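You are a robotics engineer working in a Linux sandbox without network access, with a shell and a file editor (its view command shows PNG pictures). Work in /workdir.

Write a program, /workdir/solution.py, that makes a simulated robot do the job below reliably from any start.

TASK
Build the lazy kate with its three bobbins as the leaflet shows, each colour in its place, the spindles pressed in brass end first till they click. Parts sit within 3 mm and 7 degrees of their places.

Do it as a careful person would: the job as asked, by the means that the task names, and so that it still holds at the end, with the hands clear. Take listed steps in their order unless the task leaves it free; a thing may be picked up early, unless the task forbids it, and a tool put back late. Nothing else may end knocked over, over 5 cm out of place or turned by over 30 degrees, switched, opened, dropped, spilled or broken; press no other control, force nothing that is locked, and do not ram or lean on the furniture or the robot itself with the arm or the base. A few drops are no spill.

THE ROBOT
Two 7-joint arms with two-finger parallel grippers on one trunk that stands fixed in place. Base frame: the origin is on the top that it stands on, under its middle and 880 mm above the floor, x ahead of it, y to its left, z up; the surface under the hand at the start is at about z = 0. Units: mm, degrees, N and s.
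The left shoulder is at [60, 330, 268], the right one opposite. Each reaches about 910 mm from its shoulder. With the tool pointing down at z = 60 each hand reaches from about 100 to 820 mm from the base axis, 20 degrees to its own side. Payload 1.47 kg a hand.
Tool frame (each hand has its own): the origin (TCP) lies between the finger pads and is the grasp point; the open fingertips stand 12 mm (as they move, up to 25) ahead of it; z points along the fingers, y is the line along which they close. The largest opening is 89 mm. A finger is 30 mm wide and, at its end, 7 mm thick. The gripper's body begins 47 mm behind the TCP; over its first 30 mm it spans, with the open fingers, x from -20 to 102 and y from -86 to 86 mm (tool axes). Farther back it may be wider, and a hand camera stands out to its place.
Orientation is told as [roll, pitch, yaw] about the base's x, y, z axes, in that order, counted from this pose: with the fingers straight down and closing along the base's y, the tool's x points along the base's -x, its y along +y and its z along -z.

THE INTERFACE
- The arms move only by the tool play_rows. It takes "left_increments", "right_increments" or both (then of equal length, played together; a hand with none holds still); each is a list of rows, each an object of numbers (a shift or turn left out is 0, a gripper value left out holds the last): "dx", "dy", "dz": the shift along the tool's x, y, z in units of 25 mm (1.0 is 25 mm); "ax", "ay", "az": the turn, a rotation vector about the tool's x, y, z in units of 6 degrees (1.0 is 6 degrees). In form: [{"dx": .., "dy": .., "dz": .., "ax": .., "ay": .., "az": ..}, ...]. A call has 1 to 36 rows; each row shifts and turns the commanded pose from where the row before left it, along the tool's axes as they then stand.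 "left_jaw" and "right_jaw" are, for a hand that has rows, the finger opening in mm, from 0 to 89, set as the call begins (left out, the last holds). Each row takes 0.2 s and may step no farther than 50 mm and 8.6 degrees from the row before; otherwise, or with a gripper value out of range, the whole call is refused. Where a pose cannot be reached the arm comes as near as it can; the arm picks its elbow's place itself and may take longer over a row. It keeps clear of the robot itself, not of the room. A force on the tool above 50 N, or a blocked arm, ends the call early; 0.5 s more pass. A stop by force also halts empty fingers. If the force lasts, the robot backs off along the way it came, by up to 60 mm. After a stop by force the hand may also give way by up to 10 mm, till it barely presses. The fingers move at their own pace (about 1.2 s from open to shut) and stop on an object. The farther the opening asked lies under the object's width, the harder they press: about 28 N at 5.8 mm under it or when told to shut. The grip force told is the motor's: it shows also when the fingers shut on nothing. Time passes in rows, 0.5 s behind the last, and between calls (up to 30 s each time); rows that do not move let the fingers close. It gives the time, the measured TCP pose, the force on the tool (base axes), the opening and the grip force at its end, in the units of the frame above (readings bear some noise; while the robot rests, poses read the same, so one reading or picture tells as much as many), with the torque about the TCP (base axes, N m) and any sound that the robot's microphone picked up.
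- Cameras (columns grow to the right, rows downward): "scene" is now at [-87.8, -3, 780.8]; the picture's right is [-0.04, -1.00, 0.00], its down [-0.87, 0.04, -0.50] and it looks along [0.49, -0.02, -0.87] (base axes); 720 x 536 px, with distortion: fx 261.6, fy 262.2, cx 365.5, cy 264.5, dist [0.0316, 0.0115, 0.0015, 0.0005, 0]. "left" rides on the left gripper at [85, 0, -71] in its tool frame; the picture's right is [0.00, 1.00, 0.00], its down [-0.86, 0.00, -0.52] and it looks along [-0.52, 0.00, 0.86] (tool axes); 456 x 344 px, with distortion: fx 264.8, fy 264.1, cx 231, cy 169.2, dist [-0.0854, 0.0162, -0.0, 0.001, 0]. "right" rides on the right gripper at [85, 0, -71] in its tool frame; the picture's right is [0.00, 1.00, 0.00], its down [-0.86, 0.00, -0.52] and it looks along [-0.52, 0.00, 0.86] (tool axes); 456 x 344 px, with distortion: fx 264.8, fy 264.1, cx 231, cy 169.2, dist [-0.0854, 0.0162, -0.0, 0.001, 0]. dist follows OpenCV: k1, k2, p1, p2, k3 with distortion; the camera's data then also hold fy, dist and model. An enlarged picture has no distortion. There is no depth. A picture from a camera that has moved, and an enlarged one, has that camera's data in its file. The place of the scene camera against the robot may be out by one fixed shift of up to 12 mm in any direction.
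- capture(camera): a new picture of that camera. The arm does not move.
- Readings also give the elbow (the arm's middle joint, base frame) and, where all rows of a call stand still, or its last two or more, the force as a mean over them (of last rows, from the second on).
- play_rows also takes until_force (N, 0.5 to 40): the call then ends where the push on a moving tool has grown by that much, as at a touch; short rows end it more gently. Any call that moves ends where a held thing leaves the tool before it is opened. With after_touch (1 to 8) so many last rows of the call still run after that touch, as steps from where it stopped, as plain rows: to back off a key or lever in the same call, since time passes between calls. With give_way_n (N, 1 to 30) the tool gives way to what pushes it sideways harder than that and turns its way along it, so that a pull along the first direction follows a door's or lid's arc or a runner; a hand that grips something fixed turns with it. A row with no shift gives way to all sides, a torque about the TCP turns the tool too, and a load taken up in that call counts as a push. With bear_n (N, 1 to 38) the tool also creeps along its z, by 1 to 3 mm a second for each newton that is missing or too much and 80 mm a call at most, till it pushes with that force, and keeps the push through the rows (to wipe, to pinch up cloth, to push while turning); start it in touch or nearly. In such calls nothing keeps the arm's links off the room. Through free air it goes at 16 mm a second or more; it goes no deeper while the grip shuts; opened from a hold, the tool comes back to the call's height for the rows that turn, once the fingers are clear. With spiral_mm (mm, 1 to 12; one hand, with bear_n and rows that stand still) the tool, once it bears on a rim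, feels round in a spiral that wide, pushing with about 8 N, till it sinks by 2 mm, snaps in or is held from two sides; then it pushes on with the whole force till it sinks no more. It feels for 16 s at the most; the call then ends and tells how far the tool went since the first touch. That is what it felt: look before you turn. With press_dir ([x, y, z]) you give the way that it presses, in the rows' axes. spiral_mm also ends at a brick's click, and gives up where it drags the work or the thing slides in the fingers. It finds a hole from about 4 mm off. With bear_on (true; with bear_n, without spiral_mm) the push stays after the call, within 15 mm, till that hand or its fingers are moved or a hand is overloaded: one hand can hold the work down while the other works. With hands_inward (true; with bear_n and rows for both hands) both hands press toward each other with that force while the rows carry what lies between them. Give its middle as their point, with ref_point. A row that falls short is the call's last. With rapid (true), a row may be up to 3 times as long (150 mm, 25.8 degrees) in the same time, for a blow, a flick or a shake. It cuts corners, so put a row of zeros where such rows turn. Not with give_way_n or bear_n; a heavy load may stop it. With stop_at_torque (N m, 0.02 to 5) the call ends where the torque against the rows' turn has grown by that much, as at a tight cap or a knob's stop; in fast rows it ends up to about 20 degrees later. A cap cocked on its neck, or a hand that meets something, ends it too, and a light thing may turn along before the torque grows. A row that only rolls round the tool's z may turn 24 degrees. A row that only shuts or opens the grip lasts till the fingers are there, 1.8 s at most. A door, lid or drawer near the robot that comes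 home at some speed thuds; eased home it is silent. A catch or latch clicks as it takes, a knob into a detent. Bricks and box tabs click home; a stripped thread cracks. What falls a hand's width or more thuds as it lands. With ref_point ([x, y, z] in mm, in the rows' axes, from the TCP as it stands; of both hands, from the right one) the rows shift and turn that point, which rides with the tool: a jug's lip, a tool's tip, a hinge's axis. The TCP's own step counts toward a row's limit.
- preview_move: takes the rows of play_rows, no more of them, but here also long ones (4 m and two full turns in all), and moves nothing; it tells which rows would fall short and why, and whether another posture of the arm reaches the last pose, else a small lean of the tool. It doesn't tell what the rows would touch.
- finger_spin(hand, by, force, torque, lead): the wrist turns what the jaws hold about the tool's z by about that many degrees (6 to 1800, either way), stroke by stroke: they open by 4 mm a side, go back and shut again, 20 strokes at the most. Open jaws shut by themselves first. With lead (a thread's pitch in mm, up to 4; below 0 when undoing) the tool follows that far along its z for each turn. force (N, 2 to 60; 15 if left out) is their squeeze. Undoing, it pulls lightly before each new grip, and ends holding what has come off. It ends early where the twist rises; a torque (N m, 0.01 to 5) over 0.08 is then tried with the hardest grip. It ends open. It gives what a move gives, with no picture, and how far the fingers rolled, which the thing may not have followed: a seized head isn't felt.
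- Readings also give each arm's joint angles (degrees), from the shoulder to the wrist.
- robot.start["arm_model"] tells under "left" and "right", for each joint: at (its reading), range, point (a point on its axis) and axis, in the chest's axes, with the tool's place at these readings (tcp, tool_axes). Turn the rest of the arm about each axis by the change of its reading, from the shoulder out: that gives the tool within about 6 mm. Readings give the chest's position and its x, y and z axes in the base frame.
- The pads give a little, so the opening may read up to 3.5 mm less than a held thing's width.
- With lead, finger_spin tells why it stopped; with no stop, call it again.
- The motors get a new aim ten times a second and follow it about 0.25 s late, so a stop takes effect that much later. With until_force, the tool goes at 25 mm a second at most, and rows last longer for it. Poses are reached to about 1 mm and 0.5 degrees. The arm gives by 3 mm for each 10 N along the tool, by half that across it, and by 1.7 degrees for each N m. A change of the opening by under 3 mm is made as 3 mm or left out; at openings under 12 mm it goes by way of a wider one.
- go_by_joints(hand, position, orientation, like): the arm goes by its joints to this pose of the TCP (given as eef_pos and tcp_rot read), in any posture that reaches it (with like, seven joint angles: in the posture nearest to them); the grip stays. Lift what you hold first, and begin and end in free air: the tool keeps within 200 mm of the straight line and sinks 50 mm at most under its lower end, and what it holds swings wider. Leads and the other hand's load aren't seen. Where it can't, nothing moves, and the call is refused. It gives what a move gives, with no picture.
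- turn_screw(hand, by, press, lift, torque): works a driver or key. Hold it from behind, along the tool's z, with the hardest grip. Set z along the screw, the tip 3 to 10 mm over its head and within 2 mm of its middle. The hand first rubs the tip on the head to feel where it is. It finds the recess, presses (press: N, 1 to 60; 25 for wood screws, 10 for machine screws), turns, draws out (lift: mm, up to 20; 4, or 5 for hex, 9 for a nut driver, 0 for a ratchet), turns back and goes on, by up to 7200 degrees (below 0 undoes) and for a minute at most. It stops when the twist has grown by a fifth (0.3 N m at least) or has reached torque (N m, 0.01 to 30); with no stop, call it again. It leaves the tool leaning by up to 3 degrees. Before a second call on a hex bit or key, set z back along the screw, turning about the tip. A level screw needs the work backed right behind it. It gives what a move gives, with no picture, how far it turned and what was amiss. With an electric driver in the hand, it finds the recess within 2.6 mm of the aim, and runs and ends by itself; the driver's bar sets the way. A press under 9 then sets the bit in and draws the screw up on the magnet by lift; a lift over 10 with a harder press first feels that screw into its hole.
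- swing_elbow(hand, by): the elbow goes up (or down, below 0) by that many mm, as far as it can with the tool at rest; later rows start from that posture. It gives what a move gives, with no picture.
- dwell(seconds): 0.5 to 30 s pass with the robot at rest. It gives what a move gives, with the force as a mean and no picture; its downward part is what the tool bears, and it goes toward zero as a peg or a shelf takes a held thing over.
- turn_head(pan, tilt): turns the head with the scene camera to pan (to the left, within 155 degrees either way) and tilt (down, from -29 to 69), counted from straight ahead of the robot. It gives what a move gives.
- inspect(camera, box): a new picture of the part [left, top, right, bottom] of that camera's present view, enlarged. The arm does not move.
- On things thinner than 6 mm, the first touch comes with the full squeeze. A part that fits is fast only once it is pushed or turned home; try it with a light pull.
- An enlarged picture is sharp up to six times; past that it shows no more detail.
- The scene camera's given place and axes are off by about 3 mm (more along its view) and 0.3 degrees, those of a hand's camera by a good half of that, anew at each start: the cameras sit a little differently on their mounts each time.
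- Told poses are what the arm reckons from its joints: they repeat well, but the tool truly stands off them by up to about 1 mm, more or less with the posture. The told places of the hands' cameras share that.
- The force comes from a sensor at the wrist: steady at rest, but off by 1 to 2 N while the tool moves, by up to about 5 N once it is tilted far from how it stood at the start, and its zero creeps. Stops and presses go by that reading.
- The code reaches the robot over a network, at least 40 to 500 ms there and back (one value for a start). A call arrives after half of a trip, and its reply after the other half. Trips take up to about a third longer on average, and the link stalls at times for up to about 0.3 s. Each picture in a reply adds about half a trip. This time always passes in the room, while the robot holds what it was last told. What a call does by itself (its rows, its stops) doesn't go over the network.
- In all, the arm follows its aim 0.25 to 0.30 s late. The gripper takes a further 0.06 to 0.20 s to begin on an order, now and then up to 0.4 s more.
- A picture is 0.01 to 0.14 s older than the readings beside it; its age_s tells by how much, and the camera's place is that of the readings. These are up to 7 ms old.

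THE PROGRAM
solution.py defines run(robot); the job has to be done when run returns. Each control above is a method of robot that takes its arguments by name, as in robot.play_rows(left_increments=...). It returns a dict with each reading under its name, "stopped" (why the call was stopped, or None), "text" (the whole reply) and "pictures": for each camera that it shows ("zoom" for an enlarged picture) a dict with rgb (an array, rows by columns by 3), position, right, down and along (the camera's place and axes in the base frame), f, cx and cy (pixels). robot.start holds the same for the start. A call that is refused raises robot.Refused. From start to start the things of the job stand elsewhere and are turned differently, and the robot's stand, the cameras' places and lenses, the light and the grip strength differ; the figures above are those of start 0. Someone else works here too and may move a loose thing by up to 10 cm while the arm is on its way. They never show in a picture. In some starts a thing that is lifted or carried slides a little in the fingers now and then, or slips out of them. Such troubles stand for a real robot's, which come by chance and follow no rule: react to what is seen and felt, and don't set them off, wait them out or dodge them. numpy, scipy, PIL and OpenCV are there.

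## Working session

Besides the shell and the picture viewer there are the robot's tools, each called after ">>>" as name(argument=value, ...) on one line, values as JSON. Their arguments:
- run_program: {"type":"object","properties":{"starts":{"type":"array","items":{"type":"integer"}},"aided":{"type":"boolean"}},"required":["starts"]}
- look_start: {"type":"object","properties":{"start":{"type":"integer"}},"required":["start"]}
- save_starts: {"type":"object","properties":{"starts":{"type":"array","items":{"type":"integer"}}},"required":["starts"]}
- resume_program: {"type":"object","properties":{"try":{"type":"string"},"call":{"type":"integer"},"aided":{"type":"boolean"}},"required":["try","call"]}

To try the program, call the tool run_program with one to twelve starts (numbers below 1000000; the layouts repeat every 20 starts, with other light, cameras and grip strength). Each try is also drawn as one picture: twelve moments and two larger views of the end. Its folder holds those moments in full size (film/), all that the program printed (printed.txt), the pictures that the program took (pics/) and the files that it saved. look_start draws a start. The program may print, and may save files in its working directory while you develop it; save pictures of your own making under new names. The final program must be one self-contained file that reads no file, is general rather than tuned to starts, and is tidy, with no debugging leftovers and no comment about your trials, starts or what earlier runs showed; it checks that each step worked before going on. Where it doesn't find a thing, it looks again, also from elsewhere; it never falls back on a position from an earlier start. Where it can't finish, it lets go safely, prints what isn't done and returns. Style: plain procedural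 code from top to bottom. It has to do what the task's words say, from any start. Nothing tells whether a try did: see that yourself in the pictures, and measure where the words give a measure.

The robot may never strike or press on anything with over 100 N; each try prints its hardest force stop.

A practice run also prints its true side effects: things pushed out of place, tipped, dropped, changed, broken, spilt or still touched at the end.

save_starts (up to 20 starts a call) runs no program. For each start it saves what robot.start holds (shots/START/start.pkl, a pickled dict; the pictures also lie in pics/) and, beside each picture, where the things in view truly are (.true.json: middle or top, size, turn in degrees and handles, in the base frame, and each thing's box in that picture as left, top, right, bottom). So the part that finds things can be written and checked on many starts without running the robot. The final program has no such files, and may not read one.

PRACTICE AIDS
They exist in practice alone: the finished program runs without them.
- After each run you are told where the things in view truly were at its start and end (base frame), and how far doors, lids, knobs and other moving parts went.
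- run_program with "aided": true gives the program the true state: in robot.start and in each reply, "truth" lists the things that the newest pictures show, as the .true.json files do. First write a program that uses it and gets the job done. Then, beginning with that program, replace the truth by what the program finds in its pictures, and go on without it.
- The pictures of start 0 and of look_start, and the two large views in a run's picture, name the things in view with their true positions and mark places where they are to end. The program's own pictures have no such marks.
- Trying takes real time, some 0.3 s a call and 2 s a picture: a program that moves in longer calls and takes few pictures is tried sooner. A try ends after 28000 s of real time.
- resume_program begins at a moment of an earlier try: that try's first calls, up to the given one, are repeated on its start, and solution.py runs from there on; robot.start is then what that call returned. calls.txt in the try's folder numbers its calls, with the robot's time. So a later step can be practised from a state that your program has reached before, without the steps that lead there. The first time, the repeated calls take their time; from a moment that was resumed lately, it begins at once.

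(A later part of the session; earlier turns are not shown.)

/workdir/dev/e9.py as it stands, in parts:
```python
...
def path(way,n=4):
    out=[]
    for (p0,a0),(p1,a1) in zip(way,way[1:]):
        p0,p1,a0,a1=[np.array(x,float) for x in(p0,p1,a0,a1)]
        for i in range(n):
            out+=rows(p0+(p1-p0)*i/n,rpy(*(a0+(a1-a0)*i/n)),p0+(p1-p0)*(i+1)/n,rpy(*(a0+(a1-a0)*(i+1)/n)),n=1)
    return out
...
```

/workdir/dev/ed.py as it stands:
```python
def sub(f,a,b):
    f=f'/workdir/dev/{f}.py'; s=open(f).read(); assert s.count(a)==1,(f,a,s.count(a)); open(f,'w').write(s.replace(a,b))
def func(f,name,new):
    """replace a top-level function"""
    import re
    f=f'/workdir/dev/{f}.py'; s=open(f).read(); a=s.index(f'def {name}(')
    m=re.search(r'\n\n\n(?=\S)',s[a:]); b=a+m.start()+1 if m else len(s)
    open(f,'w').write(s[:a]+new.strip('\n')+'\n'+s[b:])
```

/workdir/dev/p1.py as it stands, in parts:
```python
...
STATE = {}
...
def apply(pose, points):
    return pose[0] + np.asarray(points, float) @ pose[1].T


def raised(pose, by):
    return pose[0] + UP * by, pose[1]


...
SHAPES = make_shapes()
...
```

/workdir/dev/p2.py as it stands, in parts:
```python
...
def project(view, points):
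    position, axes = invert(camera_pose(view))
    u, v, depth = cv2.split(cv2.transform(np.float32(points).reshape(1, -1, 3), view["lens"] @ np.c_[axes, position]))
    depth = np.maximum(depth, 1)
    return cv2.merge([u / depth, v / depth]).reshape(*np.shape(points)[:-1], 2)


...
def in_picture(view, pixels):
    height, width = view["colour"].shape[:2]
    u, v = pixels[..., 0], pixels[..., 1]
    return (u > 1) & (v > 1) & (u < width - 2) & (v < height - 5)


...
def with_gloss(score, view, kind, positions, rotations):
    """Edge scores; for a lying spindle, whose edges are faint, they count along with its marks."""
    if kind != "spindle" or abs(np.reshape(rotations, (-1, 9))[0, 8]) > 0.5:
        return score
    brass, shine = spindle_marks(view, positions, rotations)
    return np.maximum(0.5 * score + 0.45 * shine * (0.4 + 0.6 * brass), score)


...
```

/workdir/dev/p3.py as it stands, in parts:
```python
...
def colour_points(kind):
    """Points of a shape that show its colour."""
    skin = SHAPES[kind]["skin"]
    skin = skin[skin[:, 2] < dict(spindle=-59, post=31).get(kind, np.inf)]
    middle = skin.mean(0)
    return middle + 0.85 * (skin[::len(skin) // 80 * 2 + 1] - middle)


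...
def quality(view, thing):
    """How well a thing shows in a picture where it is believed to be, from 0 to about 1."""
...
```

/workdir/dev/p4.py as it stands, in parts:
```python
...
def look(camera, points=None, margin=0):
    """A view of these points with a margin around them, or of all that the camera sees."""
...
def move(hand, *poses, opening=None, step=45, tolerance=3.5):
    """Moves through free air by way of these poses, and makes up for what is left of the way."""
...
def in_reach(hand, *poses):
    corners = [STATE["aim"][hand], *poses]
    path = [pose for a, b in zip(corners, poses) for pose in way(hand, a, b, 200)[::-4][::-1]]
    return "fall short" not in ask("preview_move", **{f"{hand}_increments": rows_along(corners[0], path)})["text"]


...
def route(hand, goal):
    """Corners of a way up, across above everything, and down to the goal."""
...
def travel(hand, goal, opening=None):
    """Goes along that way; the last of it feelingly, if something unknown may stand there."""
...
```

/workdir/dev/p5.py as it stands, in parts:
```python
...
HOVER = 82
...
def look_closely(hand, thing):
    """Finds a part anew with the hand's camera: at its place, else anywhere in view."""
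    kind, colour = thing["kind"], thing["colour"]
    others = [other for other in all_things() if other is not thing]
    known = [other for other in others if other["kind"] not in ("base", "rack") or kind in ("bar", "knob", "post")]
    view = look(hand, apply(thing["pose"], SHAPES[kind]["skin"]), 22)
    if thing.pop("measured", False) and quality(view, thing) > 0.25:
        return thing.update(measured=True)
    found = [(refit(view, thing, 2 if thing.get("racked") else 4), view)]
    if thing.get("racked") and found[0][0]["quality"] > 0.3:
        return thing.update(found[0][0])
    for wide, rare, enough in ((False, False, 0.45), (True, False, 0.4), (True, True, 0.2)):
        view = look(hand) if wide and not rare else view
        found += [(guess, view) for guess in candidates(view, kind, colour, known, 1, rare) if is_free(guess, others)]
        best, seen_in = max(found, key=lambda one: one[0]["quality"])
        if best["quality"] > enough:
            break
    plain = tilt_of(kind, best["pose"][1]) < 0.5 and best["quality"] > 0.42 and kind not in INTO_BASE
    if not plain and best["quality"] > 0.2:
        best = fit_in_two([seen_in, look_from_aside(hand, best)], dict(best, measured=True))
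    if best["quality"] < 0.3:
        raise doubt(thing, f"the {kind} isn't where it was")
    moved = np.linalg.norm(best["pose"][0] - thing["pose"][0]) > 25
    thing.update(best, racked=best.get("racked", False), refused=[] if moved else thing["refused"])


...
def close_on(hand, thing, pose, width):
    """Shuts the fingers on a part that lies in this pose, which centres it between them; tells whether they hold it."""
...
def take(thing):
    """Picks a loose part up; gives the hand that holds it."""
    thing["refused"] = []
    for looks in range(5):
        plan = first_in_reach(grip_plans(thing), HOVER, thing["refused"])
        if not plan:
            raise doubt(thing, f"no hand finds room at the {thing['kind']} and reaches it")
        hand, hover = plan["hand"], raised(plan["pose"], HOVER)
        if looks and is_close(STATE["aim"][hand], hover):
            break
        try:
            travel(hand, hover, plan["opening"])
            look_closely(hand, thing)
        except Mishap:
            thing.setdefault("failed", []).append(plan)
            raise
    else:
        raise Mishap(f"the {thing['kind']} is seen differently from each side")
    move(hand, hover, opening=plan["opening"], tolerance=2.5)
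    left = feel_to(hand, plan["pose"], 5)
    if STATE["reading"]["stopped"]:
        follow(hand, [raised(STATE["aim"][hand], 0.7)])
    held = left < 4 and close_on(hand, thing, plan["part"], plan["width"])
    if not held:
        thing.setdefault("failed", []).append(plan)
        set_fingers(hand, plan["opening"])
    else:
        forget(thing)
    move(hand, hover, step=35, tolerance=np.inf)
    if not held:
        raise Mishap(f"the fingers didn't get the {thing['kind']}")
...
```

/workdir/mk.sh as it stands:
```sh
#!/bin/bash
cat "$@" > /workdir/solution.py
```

```bash
cd /workdir; sed -n 381,700p dev/p5.py; cat dev/hook.py dev/drop.py dev/drop3.py dev/sl.sh dev/lg.sh
```

```text
def hand_over(giver):
    """Passes a part that lies or is upside down in the fingers to the other hand, which takes it by its top."""
    taker, side, held = OTHER[giver], SIDES[giver], STATE["held"][giver]
    kind, meeting = held["kind"], np.array([370.0, 0, 330])
    if kind in RODS:
        giving, taking = tool_rotation(0, -45, -90 * side), tool_rotation(0, 45, -90 * side)
    else:
        giving, taking = tool_rotation(0, 89, 90 * side), tool_rotation(89 * side, 0, 0)
    axis, wanted = giving @ held["grip"][1][:, 2], -taking[:, 2]
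    giving = turn_onto(axis, wanted) @ giving
    move(giver, *route(giver, (meeting - giving @ held["grip"][0], giving)), step=35)
    part = check_grip(giver)
    grip, width, _ = grip_at(kind, turn(EYE[1], 180 - SLANTS.get(kind, 0)), GRIP_HEIGHTS.get(kind, 0))
    poses = [compose((part[0], part[1] @ turn(UP, spin)), invert(grip)) for spin in around(180 if kind == "post" else 2)]
    pose = max(poses, key=lambda one: np.trace(one[1].T @ taking))
    move(taker, *route(taker, compose(pose, (-60 * UP, EYE))), opening=width + 20)
    taken = feel_to(taker, pose, 7) < 5 and close_on(taker, held, part, width)
    leaver = giver if taken else taker
    let_go(leaver)
    move(leaver, compose(STATE["aim"][leaver], (-110 * UP, EYE)), step=25, tolerance=np.inf)
    park(leaver)
    if not taken:
        raise Mishap(f"the {taker} hand didn't get the {kind} from the other")
    return taker


def put_down(hand):
    """Sets what a hand holds on the freest spot on its side of the board."""
    held, side = STATE["held"][hand], SIDES[hand]
    slant = slant_of(held["grip"][1])
    spots = apply(STATE["fixtures"]["board"]["pose"], grid(span(-70, 90, 12), side * span(130, 340, 12), [0]))
    poses = [(spot, tool_rotation(0, 0, yaw * side) @ turn(EYE[1], (slant + 45) % 90 - 45))
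             for yaw in (20, 90) for spot in spots]
    heights = np.maximum(known_heights(), STATE["clutter"])
    needs = lifts(hand_points(hand), poses, *[spread_out(heights, by) for by in (4, 16, 32, 50)])
    best = np.argmin(np.array([30, 3, 1, 0.3]) @ np.array(needs))
    pose = raised(poses[best], needs[0][best])
    travel(hand, raised(pose, HOVER))
    feel_to(hand, raised(pose, -8), 4)
    rest = compose(tool_pose(hand), held["grip"])
    STATE["loose"].append(dict(kind=held["kind"], colour=held["colour"], pose=rest,
                               racked=held["kind"] in INTO_BASE and rest[1][2, 2] > 0.9))
    let_go(hand)
    move(hand, raised(pose, HOVER + SHAPES[held["kind"]]["half"]), step=35, tolerance=np.inf)


# ---------------------------------------------------------------- putting a part on

# The leaflet's steps in their order, with the height of each part's middle over the base's.
STEPS = dict(spindle=75, pad=17, pulley=29, core=72, disc=112.5, bar=130, knob=148.5, post=55.5)
INTO_BASE = ("spindle", "post")
PLAY = dict(spindle=0.6, post=0.7, bar=0.8, knob=1.1, pad=1.3, pulley=1.5, core=1.5, disc=1.5)  # in lining a part up
NUDGES = np.vstack([np.zeros((3, 3)), EYE[:2], -EYE[:2], grid((-1.2, 1.2), (-1.2, 1.2), [0])])


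def list_jobs(order):
    base, jobs = STATE["fixtures"]["base"]["pose"], []
    for kind, height in STEPS.items():
        for place, colour in zip(dict(bar=HOLES[1:2], post=[MORTISE]).get(kind, HOLES), order):
            jobs.append(dict(kind=kind, colour=colour if kind in ("pulley", "core", "disc") else None,
                             pose=(apply(base, place + UP * height), base[1])))
    return jobs


def entry_height(job):
    """How far above its place a part is as it meets its hole or its spindle's tip."""
    top = 13 if job["kind"] in INTO_BASE else STEPS["spindle"] + SHAPES["spindle"]["half"]
    return top - STEPS[job["kind"]] + SHAPES[job["kind"]]["half"]


def mouths(kind):
    """Where a part meets its hole or its spindles first."""
    return HOLES * (0, 1, 0) - UP * SHAPES[kind]["half"] if kind == "bar" else [-UP * SHAPES[kind]["half"]]


def on_its_spindles(job):
    """A job with its place moved to where the parts put on so far have found the spindles to stand."""
    places, offsets = apply(job["pose"], mouths(job["kind"])), []
    found = np.vstack([places] + [thing.get("found", places) for thing in STATE["built"]])
    for place in places:
        near = (found - place) * (1, 1, 0)
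        offsets.append(near[np.linalg.norm(near, axis=1) < 10].mean(0))
    yaw = np.degrees((offsets[-1][0] - offsets[0][0]) / (HOLES[0, 1] - HOLES[-1, 1]))
    return dict(job, pose=(job["pose"][0] + np.mean(offsets, 0), turn(UP, yaw) @ job["pose"][1]))


def placing_plans(hand, job):
    """The hand's poses that would put the held part in its place, and how far above that it has to let go."""
    held, kind = STATE["held"][hand], job["kind"]
    spins = around(180) if "box" in SHAPES[kind] else twist_in_hand(hand, job) + np.array(around(10))
    poses = [compose((job["pose"][0], job["pose"][1] @ turn(UP, spin)), invert(held["grip"])) for spin in spins]
    around_it = [thing for thing in all_things() if np.linalg.norm((thing["pose"][0] - job["pose"][0])[:2]) > 5]
    maps = spread_out(known_heights(), 2), spread_out(np.maximum(height_map(around_it), STATE["clutter"]), 9)
    hard, near = lifts(gripper_points(held["width"] + 12, held["width"]), poses, *maps)
    rises = np.maximum(hard + 1.5, 0)
    plans = [dict(hand=hand, pose=raised(pose, rise), rise=rise,
                  cost=0.5 * rise + 0.5 * np.clip(crowding - rise, 0, 25) + hand_cost(hand, pose))
             for pose, rise, crowding in zip(poses, rises, near) if rise < entry_height(job) - 9]
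    return sorted(plans, key=lambda plan: plan["cost"])


def twist_in_hand(hand, job):
    """The turn about its axis at which the held part would be put on if the hand kept its yaw."""
    rotation = job["pose"][1].T @ STATE["aim"][hand][1] @ STATE["held"][hand]["grip"][1]
    return np.degrees(np.arctan2(rotation[1, 0] - rotation[0, 1], rotation[0, 0] + rotation[1, 1]))


def sight_hole(hand, job, touching):
    """Corrects the grip from a close picture of the held part's end; gives how far off its hole seems from there."""
    held, tool, base = STATE["held"][hand], tool_pose(hand), STATE["fixtures"]["base"]["pose"]
    kind, pose = held["kind"], compose(tool, held["grip"])
    foot = -UP * SHAPES[kind]["half"]
    hole, end = apply(job["pose"], foot + UP * entry_height(job)), apply(pose, foot)
    view = look(hand, [hole, end], 16)
    if touching:
        pose = raised(pose, hole[2] - end[2])
    pose, score = fit([view], kind, pose, [1.5, 1.5, 0, 0, 0, 0], stiffness=0.004)
    if score > 0.1:
        held["grip"] = compose(invert(tool), pose)
    seen, score = fit([view], "base", base, [1, 1, 0, 0, 0, 0], stiffness=0.01)
    return (seen[0] - base[0]) * (score > 0.05)


def seat_for(hand, job, offset):
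    """The pose near the hand's present one that would put the held part home, and how far above it the hand ends."""
    for plan in placing_plans(hand, job):
        if is_like(plan, dict(hand=hand, pose=STATE["aim"][hand])):
            return (plan["pose"][0] + offset - UP * plan["rise"], plan["pose"][1]), plan["rise"]
    raise Mishap(f"the {job['kind']} has turned in the fingers")


def thread(hand, job):
    """Lowers the held part onto its spindle or into its hole, trying anew where it doesn't go in."""
    kind, entry, held = job["kind"], entry_height(job), STATE["held"][hand]
    above, slant = entry + (18 if kind in INTO_BASE else 12), slant_of(held["grip"][1])
    plan = first_in_reach(placing_plans(hand, job), above, [])
    if not plan:
        raise Mishap(f"the {hand} hand doesn't reach the {kind}'s place")
    move(hand, *route(hand, raised(plan["pose"], above - plan["rise"])), step=40)
    offset, touching = np.zeros(3), False
    for attempt, nudge in enumerate(NUDGES if kind in INTO_BASE else NUDGES[1:]):
        if not touching:
            check_grip(hand)
        if abs(slant_of(held["grip"][1]) - slant) > 16 and kind not in INTO_BASE:
            raise Mishap(f"the {kind} has swung in the fingers")
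        if kind in INTO_BASE and not touching:
            move(hand, raised(seat_for(hand, job, 0)[0], above))
            offset = sight_hole(hand, job, False)
        seat, rise = seat_for(hand, job, offset + 2 * PLAY[kind] * nudge)
        line_up(hand, raised(seat, entry + 5), apply(held["grip"], mouths(kind)), PLAY[kind])
        if kind == "spindle":
            feel_to(hand, raised(STATE["aim"][hand], -entry - 6.5), 4)
        else:
            ease_down(hand, entry + 5 - rise + (2.5 if rise < 2 else 0))
        pose = compose(tool_pose(hand), held["grip"]) if kind == "spindle" else check_grip(hand)
        off = apply(pose, mouths(kind)).mean(0) - apply(job["pose"], mouths(kind)).mean(0)
        if off[2] < entry - 7 and np.linalg.norm(off[:2]) < 6 and angle(pose[1][:, 2], UP) < (3 if kind == "bar" else 14):
            if kind != "spindle":
                job["found"] = apply(pose, -np.array(mouths(kind)))
            if kind != "spindle" or press_in(hand, seat):
                return
        touching = kind in INTO_BASE and off[2] > entry - 7 and attempt % 4 < 3
        if touching:
            sight_hole(hand, job, True)
        move(hand, raised(STATE["aim"][hand], (entry + 8 if touching else above) - min(off[2], entry)), step=25)
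    raise Mishap(f"the {kind} doesn't go in")


def press_in(hand, line):
    """Presses the held spindle down in short steps, keeping the hand on this line; tells whether it is fast."""
    STATE["heard"], rest = "", reading(hand, "contact_force")[2]
    for _ in range(16):
        (position, rotation), aim = tool_pose(hand), STATE["aim"][hand]
        twist = Rotation.from_matrix(line[1] @ rotation.T).as_rotvec(degrees=True)
        step = 0.8 * (line[0] - position) * (1, 1, 0) - 2.5 * UP
        if not follow(hand, [(aim[0] + step, turn(twist, 0.6) @ aim[1])]):
            break
        if "snap" in STATE["heard"] or "click" in STATE["heard"] or reading(hand, "contact_force")[2] - rest > 30:
            break
    follow(hand, [tool_pose(hand)])
    if "snap" in STATE["heard"] or "click" in STATE["heard"]:
        return True
    return feel_to(hand, raised(STATE["aim"][hand], 12), 3.5) > 4


def seen_height(hand, job):
    """How far above its place the hand's camera sees a job's part, or None if it isn't there at all."""
    kind, skin = job["kind"], SHAPES[job["kind"]]["skin"]
    rises = span(0, entry_height(job), 1.5)
    view = look(hand, np.vstack([apply(raised(job["pose"], rise), skin) for rise in rises[[0, -1]]]), 8)
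    thing = dict(job, racked=kind == "spindle")
    scores = [quality(view, dict(thing, pose=raised(job["pose"], rise))) - 0.0005 * rise for rise in rises]
    fits = [fit([view], kind, raised(job["pose"], rise), [0.7, 0.7, 2, 0, 0, 0], stiffness=0.02)[0]
            for rise in (0, rises[np.argmax(scores)])]
    scores = [quality(view, dict(thing, pose=pose)) + bonus for pose, bonus in zip(fits, (0.04, 0))]
    return (fits[np.argmax(scores)][0] - job["pose"][0])[2] if max(scores) > (0.2 if kind == "spindle" else 0.3) else None


def push_down(hand, job):
    """Pushes a part that hangs on its spindle down with the fingertips; tells whether it is felt to be home."""
    rotation = tool_rotation(0, 0, lean_and_yaw(hand, STATE["aim"][hand][1])[1])
    top = job["pose"][0] + UP * (SHAPES[job["kind"]]["half"] + fingertips(13))
    goal = raised((top, rotation), max(lifts(gripper_points(13, 13), [(top, rotation)], known_heights())[0][0] + 2, 0))
    above = raised((top, rotation), entry_height(job) + 15)
    move(hand, *route(hand, above), opening=0 if job["kind"] == "knob" else 13)
    feel_to(hand, raised(goal, -4 if goal[0][2] < top[2] + 3 else 0), 8)
    home = STATE["reading"]["stopped"] and abs(tool_pose(hand)[0][2] - top[2]) < 2.5
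    move(hand, above, step=35, tolerance=np.inf)
    return home


def put_on(hand, job):
    """Puts the held part in its place and makes sure that it is there."""
    kind, slipped = job["kind"], False
    try:
        thread(hand, job)
        let_go(hand)
    except Mishap as mishap:
        if STATE["held"][hand]:
            raise
        print(mishap)
        slipped = True
        set_fingers(hand, 70)
    rotation = STATE["aim"][hand][1]
    upright = tool_rotation(0, 0, lean_and_yaw(hand, rotation)[1]) if rotation[2, 2] > -0.8 else rotation
    move(hand, raised(STATE["aim"][hand], max(228 - STATE["aim"][hand][0][2], 30)), tolerance=np.inf)
    if slipped or upright is not rotation:
        move(hand, *route(hand, (job["pose"][0] * (1, 1, 0) + UP * 235, upright)))
    height = seen_height(hand, job)
    if kind in INTO_BASE and height is not None and (height > 5 or slipped and kind == "spindle"):
        STATE["loose"].append(dict(job, pose=raised(job["pose"], height), racked=True))
        raise Mishap(f"the {kind} stands loose in its hole")
    for _ in range(2):
        if kind not in INTO_BASE and (height is None or height > (8 if kind in ("pad", "pulley") else 3.5)):
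            height = 0 if push_down(hand, job) else seen_height(hand, job)
    if height is None:
        raise Mishap(f"the {kind} isn't in its place")
    if height > 8:
        print(f"The {kind} seems to sit {height:.0f} mm too high.")
    STATE["built"].append(job)


# ---------------------------------------------------------------- the whole job

def free_hands():
    """Lays down whatever is held and takes both hands aside."""
    for hand in sorted(SIDES, key=lambda one: STATE["held"][one] is not None):
        try:
            if STATE["held"][hand]:
                put_down(hand)
            park(hand)
        except Mishap as mishap:
            print(mishap)


def is_on_base(thing):
    floor = STATE["floor"][cells_of(apply(thing["pose"], SHAPES[thing["kind"]]["skin"]))]
    return not thing.get("racked") and (floor > STATE["floor"].max() - 2).mean() > 0.1


def choose_part(job):
    """What to pick up next: whatever lies on the base, else the handiest part for the job, else what is in its way."""
    parts = sorted(parts_for(job), key=lambda thing: (len(thing.get("failed", [])) // 2, thing.get("racked", False),
                                                      np.linalg.norm(thing["pose"][0] - job["pose"][0])))
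    if not parts:
        raise Mishap(f"no {job['kind']} is to be found")
    strays = [thing for thing in STATE["loose"] if is_on_base(thing) and len(thing.get("failed", [])) < 3]
    gaps = [(np.linalg.norm(thing["pose"][0] - parts[0]["pose"][0]), thing) for thing in STATE["loose"]]
    neighbours = [thing for gap, thing in sorted(gaps, key=lambda one: one[0]) if gap < 110 and not thing.get("racked")]
    for part in strays + parts + neighbours:
        if grip_plans(part):
            return part
    raise doubt(parts[0], f"there is no room to grip the {job['kind']}")


def build_in(job):
    """Does one job, looking round and beginning anew after each mishap; tells whether it is done."""
    for _ in range(9):
        try:
            if not parts_for(job):
                search_with_hands(job)
            part = choose_part(job)
            hand = take(part)
            if (part["kind"], part["colour"]) != (job["kind"], job["colour"]):
                raise Mishap(f"a {part['kind']} was in the way and is laid aside")
            if needs_other_hand(job["kind"], slant_of(STATE["held"][hand]["grip"][1])):
                hand = hand_over(hand)
            put_on(hand, job)
            return True
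        except Mishap as mishap:
            print(mishap)
            free_hands()
            survey()
    return False


def run(robot):
    cameras = (*SIDES, "scene")
    STATE.update(robot=robot, reading=robot.start, heard="", cameras={}, grey={}, fixtures={}, built=[], loose=[],
                 mistaken=[], clutter=np.zeros(CELLS, np.float32), bias={camera: np.zeros(3) for camera in cameras},
                 mount_error={camera: (np.zeros(3), EYE) for camera in cameras},
                 held=dict.fromkeys(SIDES), parked=dict.fromkeys(SIDES, False))
    STATE["aim"] = {hand: tool_pose(hand) for hand in SIDES}
    left_to_do = ["all"]
    try:
        jobs = list_jobs(learn_room())
        STATE["parts"] = [(job["kind"], job["colour"]) for job in jobs]
        left_to_do = [f"{colour or ''} {kind}".strip() for kind, colour in STATE["parts"]]
        survey(first=True)
        for job in jobs:
            if not build_in(on_its_spindles(job)):
                break
            left_to_do.pop(0)
    except (Mishap, robot.Refused) as mishap:
        print(mishap)
    free_hands()
    print("Not built in: " + ", ".join(left_to_do) if left_to_do else "The lazy kate is built.")


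# ---- development hook (not part of the final program)
import pickle as _pk, time as _tm, copy as _cp, traceback as _tb
_LOG = open('log.txt', 'w'); _N = [0]; _PICS = []; _REC = []; _TRUTH = [None]; _T0 = _tm.time()
_LIMIT = [1150]
_NAME = {'felt brake pad': 'pad', 'bobbin pulley': 'pulley', 'bobbin core': 'core', 'bobbin end disc': 'disc', 'spindle knob': 'knob', 'top bar': 'bar', 'yarn guide post': 'post'}
np.set_printoptions(precision=1, suppress=True, linewidth=200)
def _log(*a): print(*a, file=_LOG); _LOG.flush()
def print(*a, **k):
    import builtins
    builtins.print(*a, **k)
    if not k: _log('!!', *a)
_ask = ask
def ask(control, **a):
    r = _ask(control, **a); _N[0] += 1
    if r.get('t', 0) > _LIMIT[0]: _LIMIT[0] = 1e9; raise TimeoutError('dev limit')
    if r.get('truth') is not None and r.get('pictures'): _TRUTH[0] = r['truth']
    if control == 'inspect': _PICS.append((_N[0], a['camera'], {k: v for k, v in r['pictures']['zoom'].items() if k != 'rgb'}, r.get('truth')))
    elif control == 'play_rows':
        h = 'left' if 'left_increments' in a else 'right'
        ex = [l[:110] for l in r['text'].split('\n') if not l.startswith(('stopped', 't:', 'left_', 'right_', 'chest', 'head', 'left joints', 'right joints'))]
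        _log(f"   #{_N[0]} t={r['t']} {h[0]} n={len(a[h + '_increments'])}{' g' if 'until_force' in a else ''} p={tool_pose(h)[0]} r={r[h + '_tcp_rot']} F={r[h + '_contact_force']} w={r[h + '_width']}", (r['stopped'] or '')[:70], *ex)
    elif control == 'preview_move':
        if 'every' not in r['text']: _log(f"   #{_N[0]} preview", r['text'][:200].replace('\n', ' '))
    else: _log(f"   #{_N[0]} t={r.get('t')}", control, r['stopped'] or '')
    return r
_fit = fit; _FIT = [0]
def fit(*a, **k):
    r = _fit(*a, **k)
    if a[3][0] in (0.25, 1.5): _FIT[0] = r[1]
    return r
def _desc(t, pose=None):
    pose = pose or t['pose']
    s = f"{t['kind']} {t.get('colour') or ''} {pose[0]} tilt {angle(pose[1][:, 2], UP):.1f} q={t.get('quality', 0):.2f}"
    c = [o for o in _TRUTH[0] or [] if _NAME.get(o['name'], 'spindle' if 'spindle' in o['name'] else '') == t['kind']]
    if c:
        o = min(c, key=lambda o: np.linalg.norm(o['centre'] - pose[0])); s += f" | err {pose[0] - o['centre']} true tilt {o['tilt']}"
    return s
def _grip(h):
    g = STATE['held'][h]
    return g and f"grip {g['grip'][0]} up {np.degrees(g['grip'][1][:2, 2])}"
def _wrap(name, after=None, save=False):
    f = globals()[name]
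    def w(*a, **k):
        n0, p0, t0 = _N[0], len(_PICS), _tm.process_time()
        if save: snap = _cp.deepcopy((a, {k: v for k, v in STATE.items() if k not in ('robot', 'reading', 'floor', 'clutter', 'foreign')}, {k: v for k, v in STATE['reading'].items() if k not in ('pictures', 'arm_model')}))
        r = 'raised'
        try:
            r = f(*a, **k); return r
        finally:
            try: txt = after(r, *a) if after and not (isinstance(r, str) and r == 'raised') else r
            except Exception as e: txt = repr(e)
            _log(f"{name}[{len(_REC)}] #{n0} ({_tm.process_time() - t0:.1f}s):", txt)
            if save:
                _REC.append(dict(name=name, n=n0, snap=snap, pics=_PICS[p0:], after=_cp.deepcopy((a, STATE['held'], STATE['loose']))))
                _pk.dump(_REC[-1], open(f'rec{len(_REC) - 1:03d}.pkl', 'wb'))
    globals()[name] = w
_wrap('look_closely', lambda r, h, t: _desc(t), True)
_wrap('check_grip', lambda r, h, *a: f"{_desc(dict(STATE['held'][h], quality=_FIT[0]), r)} {_grip(h)}", True)
_wrap('sight_hole', lambda r, h, j, t: f"touch={t} offset {r} {_grip(h)}", True)
_wrap('seen_height', lambda r, h, j: f"{r} {_desc(j)}", True)
_wrap('survey', lambda r: f"missing {missing_parts()} odd " + '; '.join(_desc(t) for t in STATE['loose'] if not t.get('racked') and (t.get('quality', 0) < .45 or t['pose'][1][2, 2] < .99)), True)
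_wrap('first_in_reach', lambda r, *a: r and f"{r['hand']} {r['pose'][0]} lean,yaw {lean_and_yaw(r['hand'], r['pose'][1])[0]} {lean_and_yaw(r['hand'], r['pose'][1])[1]:.0f} cost {r['cost']:.1f} open {r.get('opening')} rise {r.get('rise')}")
_wrap('learn_room', lambda r: f"{r} base {STATE['fixtures']['base']['pose'][0]} bias {STATE['bias']} mount {[STATE['mount_error'][h][0] for h in SIDES]}", True)
for _n in ('press_in', 'push_down', 'hand_over', 'put_down', 'search_with_hands'): _wrap(_n)
_build = build_in
def build_in(job):
    _log(f"=== JOB {job['kind']} {job['colour']} {job['pose'][0]} t={STATE['reading']['t']} wall={_tm.time() - _T0:.0f}")
    return _build(job)
_run = run
def run(robot):
    try: _run(robot)
    except TimeoutError: _log('dev limit')
    except Exception:
        _log(_tb.format_exc()); raise
    _log('END', STATE['reading']['t'], f"wall={_tm.time() - _T0:.0f}")
    look('scene', apply(STATE['fixtures']['base']['pose'], grid((-60, 60), (-125, 125), (0, 170))), 10)


# ---- development: injected drops
import os as _os
_RNG = np.random.default_rng(int.from_bytes(_os.urandom(4), 'little'))
_W = np.array([2, 2, 2] + [1] * 12 + [2, 1, 1, 1, 3.0])
_DROPS = set(_RNG.choice(20, 4, replace=False, p=_W / _W.sum()).tolist()); _LIMIT[0] = 1500
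_log('drops at', _DROPS)
_follow = follow
def follow(hand, poses, opening=None, **o):
    held, n = STATE['held'][hand], len(STATE['built'])
    if held and n in _DROPS and not o and len(poses) > 8 and np.linalg.norm((poses[-1][0] - poses[0][0])[:2]) > 40:
        _DROPS.discard(n); k = int(_RNG.integers(1, len(poses) - 4))
        _follow(hand, poses[:k])
        ask('play_rows', **{f'{hand}_increments': rows_along(STATE['aim'][hand], poses[k:k + 3]), f'{hand}_jaw': held['width'] + 14}); STATE['aim'][hand] = poses[k + 2]
        _log('DROP', held['kind'], poses[k][0])
        return _follow(hand, [poses[k + 2]] * 4, max(held['width'] - 8, 0))
    return _follow(hand, poses, opening, **o)


# ---- development: every spindle is dropped once; the run ends after the spindles
import os as _os
_RNG = np.random.default_rng(int.from_bytes(_os.urandom(4), 'little'))
_DROPS = {0, 1, 2}; _LIMIT[0] = 750
_follow = follow
def follow(hand, poses, opening=None, **o):
    held, n = STATE['held'][hand], len(STATE['built'])
    if held and n in _DROPS and not o and len(poses) > 8 and np.linalg.norm((poses[-1][0] - poses[0][0])[:2]) > 40:
        _DROPS.discard(n); k = int(_RNG.integers(1, len(poses) - 4))
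        _follow(hand, poses[:k])
        ask('play_rows', **{f'{hand}_increments': rows_along(STATE['aim'][hand], poses[k:k + 3]), f'{hand}_jaw': held['width'] + 14}); STATE['aim'][hand] = poses[k + 2]
        _log('DROP', held['kind'], poses[k][0])
        return _follow(hand, [poses[k + 2]] * 4, max(held['width'] - 8, 0))
    return _follow(hand, poses, opening, **o)
_b2 = build_in
def build_in(job):
    return job['kind'] == 'spindle' and _b2(job)
#!/bin/bash
# condensed log: sl.sh run [kind]
grep -v '^   #' /workdir/runs/$1/log.txt | sed -e 's/  */ /g' -e 's/ ([0-9.]*s)//' -e 's/\[ /[/g' | tail -n +3 | python3 -c "
import sys,re
k='${2:-spindle}'
for l in sys.stdin:
    l=l.rstrip()
    if l.startswith(('first_in','seen_h','sight_h','check_g')) and '${A:-0}'=='0': continue
    if l.startswith('survey'): l=l.split(' odd')[0][:50]+' '+'; '.join(re.sub(r' \|.*','',x).strip() for x in l.split(' odd')[1].split(';') if k in x)
    if 'in its place' in l or 'slipped' in l and 'DROP' in p: continue
    p=l; print(re.sub(r'(\d)\.\d*(?=[ \]])',r'\1',l)[:${W:-130}])
"
#!/bin/bash
# lg.sh run from-pattern [n]: non-call lines
grep -v '^   #' /workdir/runs/$1/log.txt | sed -e 's/  */ /g' -e 's/ (0\.[0-9]s)//' -e 's/\[ /[/g' | cut -c1-${W:-200}
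```

```bash
cd /workdir/dev; cat > /tmp/fix1.py <<'EOF'
import sys; sys.path.insert(0,'/workdir/dev')
from ed import *
sub('p2','''    if kind != "spindle" or abs(np.reshape(rotations, (-1, 9))[0, 8]) > 0.5:''',
 '''    if kind != "spindle" or abs(np.reshape(rotations, (-1, 9))[0, 8]) > 0.5 or any(STATE["held"].values()):''')
sub('p5','''    view = look(hand, apply(thing["pose"], SHAPES[kind]["skin"]), 22)
    if thing.pop("measured", False) and quality(view, thing) > 0.25:
        return thing.update(measured=True)
''','''    skin, marks = apply(thing["pose"], SHAPES[kind]["skin"]), apply(thing["pose"], colour_points(kind))
    view, here = look(hand, skin, 22), STATE["aim"][hand]
    if not thing.get("racked") and in_picture(view, project(view, marks)).mean() < 0.7:
        move(hand, *route(hand, (np.r_[marks.mean(0)[:2], here[0][2] + 20], here[1])), tolerance=np.inf)
        view = look(hand, skin, 22)
''')
sub('p5','''    thing["refused"] = []
    for looks in range(5):''','''    thing.update(refused=[], measured=False)
    for looks in range(5):''')
sub('p5','''            travel(hand, hover, plan["opening"])
            look_closely(hand, thing)
''','''            travel(hand, hover, plan["opening"])
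            if thing["measured"]:
                break
            look_closely(hand, thing)
''')
sub('p5','''    held = left < 4 and close_on(hand, thing, plan["part"], plan["width"])''',
'''    held = left < (12 if thing["kind"] == "spindle" else 4) and close_on(hand, thing, plan["part"], plan["width"])''')
sub('p5','''    best = np.argmin(np.array([30, 3, 1, 0.3]) @ np.array(needs))
    pose = raised(poses[best], needs[0][best])
''','''    best = [raised(poses[i], needs[0][i]) for i in np.argsort(np.array([30, 3, 1, 0.3]) @ np.array(needs))[:100:5]]
    pose = next((one for one in best if in_reach(hand, *route(hand, raised(one, HOVER)), one)), best[0])
''')
sub('p5','''    gaps = [(np.linalg.norm(thing["pose"][0] - parts[0]["pose"][0]), thing) for thing in STATE["loose"]]
    neighbours = [thing for gap, thing in sorted(gaps, key=lambda one: one[0]) if gap < 110 and not thing.get("racked")]
''','''    neighbours = [thing for thing in STATE["loose"] if not thing.get("racked") and gap_between(thing, parts[0]) < 45]
    neighbours.sort(key=lambda thing: gap_between(thing, parts[0]))
''')
sub('p5','''def choose_part(job):''','''def gap_between(*things):
    one, other = (apply(thing["pose"], SHAPES[thing["kind"]]["skin"][::5]) for thing in things)
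    return np.linalg.norm(one[:, None] - other, axis=2).min()


def choose_part(job):''')
EOF
python3 /tmp/fix1.py; cd ..; ./mk.sh dev/p[1-5].py dev/hook.py; python3 -c "import solution"; rm -f log.txt; cat dev/u16.py; cat dev/u7.py; cd dev; ./sl.sh 023_start196 | head -40
```

```text
# offline grip plans after a survey: u16.py run:idx:kind
from rl import *
g=loadsrc('p1','p2','p3','p4','p5'); globals().update(g); g['park']=lambda h:None
for arg in sys.argv[1:]:
    pat,i,kind=arg.split(':'); run=glob.glob(f'/workdir/runs/{pat}')[0]
    r,a,V=load(g,run,int(i)); it=iter(V); g['look']=lambda *x:next(it)
    STATE['loose']=[t for t in STATE['loose'] if t['kind']!=kind or t.get('racked')]
    survey()
    for t in STATE['loose']:
        if t['kind']==kind and not t.get('racked'):
            t0=time.time(); P=grip_plans(t)
            print(run[-3:],kind,t['pose'][0].round(),t['pose'][1][:,2].round(2),f"q{t['quality']:.2f} base={is_on_base(t)} {len(P)} plans {time.time()-t0:.1f}s")
            for p in P[:2]: print('    ',p['hand'],p['pose'][0].round(),lean_and_yaw(p['hand'],p['pose'][1])[0].round(),round(lean_and_yaw(p['hand'],p['pose'][1])[1]),'cost',round(p['cost']),'aside',p['aside'],'at',apply(invert(p['part']),p['pose'][0]).round())
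# offline replay of look_closely: u7.py 'run:idx,idx'
from rl import *
g=loadsrc('p1','p2','p3','p4','p5'); ims=[];L=[]
NAME={'felt brake pad':'pad','bobbin pulley':'pulley','bobbin core':'core','bobbin end disc':'disc','spindle knob':'knob','top bar':'bar','yarn guide post':'post'}
for arg in sys.argv[1:]:
  run,idx=arg.split(':'); run=glob.glob(f'/workdir/runs/{run}')[0]
  ids=list(map(int,idx.split(','))) if idx else [int(f[-7:-4]) for f in sorted(glob.glob(run+'/rec*.pkl'))]
  for i in ids:
    if pk(f'{run}/rec{i:03d}')['name']!='look_closely': continue
    r,a,V=load(g,run,i); it=iter(V+V[-1:]*3); g['look']=lambda *x:next(it)
    h,t=a; t0=time.time(); t.setdefault('refused',[]); g['look_from_aside']=lambda *x:V[-1]
    try: g['look_closely'](h,t)
    except g['Mishap'] as e: print(i,e); continue
    c=[o for o in V[0]['truth'] or [] if NAME.get(o['name'],'spindle' if 'spindle' in o['name'] else '')==t['kind']]
    o=min(c,key=lambda o:np.linalg.norm(o['centre']-t['pose'][0]),default=dict(centre=t['pose'][0],tilt=None))
    print(run[-3:],i,t['kind'],t['pose'][0].round(1),'tilt',round(g['angle'](t['pose'][1][:,2],g['UP'])),'q',round(t['quality'],2),'err',(t['pose'][0]-o['centre']).round(1),o['tilt'],round(time.time()-t0,1))
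    ims.append(draw(g,V[0],V[0]['rgb'],[t],s=1,box=260)); L.append(str(i))
mont(ims[:24],'/workdir/m1.png',6,labels=L[:24])
=== JOB spindle None [265 0 100 ] t=45 wall=95
look_closely[2] #30: spindle [435 -245 94 ] tilt 0 q=0.48
DROP spindle [399 -193 214]
survey[4] #46: missing [] spindle [416 -115 16 ] tilt 90 q=0.65
look_closely[5] #51: spindle [435 -289 94 ] tilt 0 q=0.49
press_in[8] #66: True
=== JOB spindle None [265 -84 100 ] t=120 wall=219
look_closely[9] #76: spindle [435 -334 94 ] tilt 0 q=0.47
DROP spindle [301 -137 213]
survey[11] #92: missing [] spindle [416 -115 16 ] tilt 90 q=0.65; spindle [354 -44 16 ] tilt 90 q=0.39
look_closely[12] #97: spindle [350 -48 29] tilt 79 q=0.61
look_closely[13] #102: spindle [350 -48 29] tilt 79 q=0.61
hand_over[15] #108: left
press_in[17] #124: True
=== JOB spindle None [265 -169 100 ] t=216 wall=386
look_closely[18] #136: pad [370 -136 16 ] tilt 0 q=0 | err [0 0 0 ] true tilt 0
!! a pad was in the way and is laid aside
DROP pad [308 -333 143 ]
put_down[19] #142: raised
!! the pad slipped out of the fingers
survey[19] #145: missing [] spindle [416 -115 16 ] tilt 90 q=0.65
look_closely[20] #152: pad [353 -47 16 ] tilt 0 q=0 | err [-0 1 0 ] true tilt 0
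!! a pad was in the way and is laid aside
put_down[21] #158: None
survey[21] #164: missing [] spindle [416 -115 16 ] tilt 90 q=0.65
look_closely[22] #169: knob [447 -205 24] tilt 90 q=0 | err [2 -0 1] true tilt 89
!! the knob has to be laid down for a better grip
put_down[23] #176: None
survey[23] #182: missing [] spindle [416 -115 16 ] tilt 90 q=0.65
!! there is no room to grip the spindle
survey[24] #185: missing [] spindle [416 -115 16 ] tilt 90 q=0.65
!! there is no room to grip the spindle
survey[25] #188: missing [('spindle', None)] 
search_with_hands[26] #191: None
!! there is no room to grip the spindle
survey[26] #196: missing [] spindle [415 -114 16 ] tilt 90 q=0.67
!! there is no room to grip the spindle
survey[27] #199: missing [('spindle', None)] 
search_with_hands[28] #202: None
!! there is no room to grip the spindle
```

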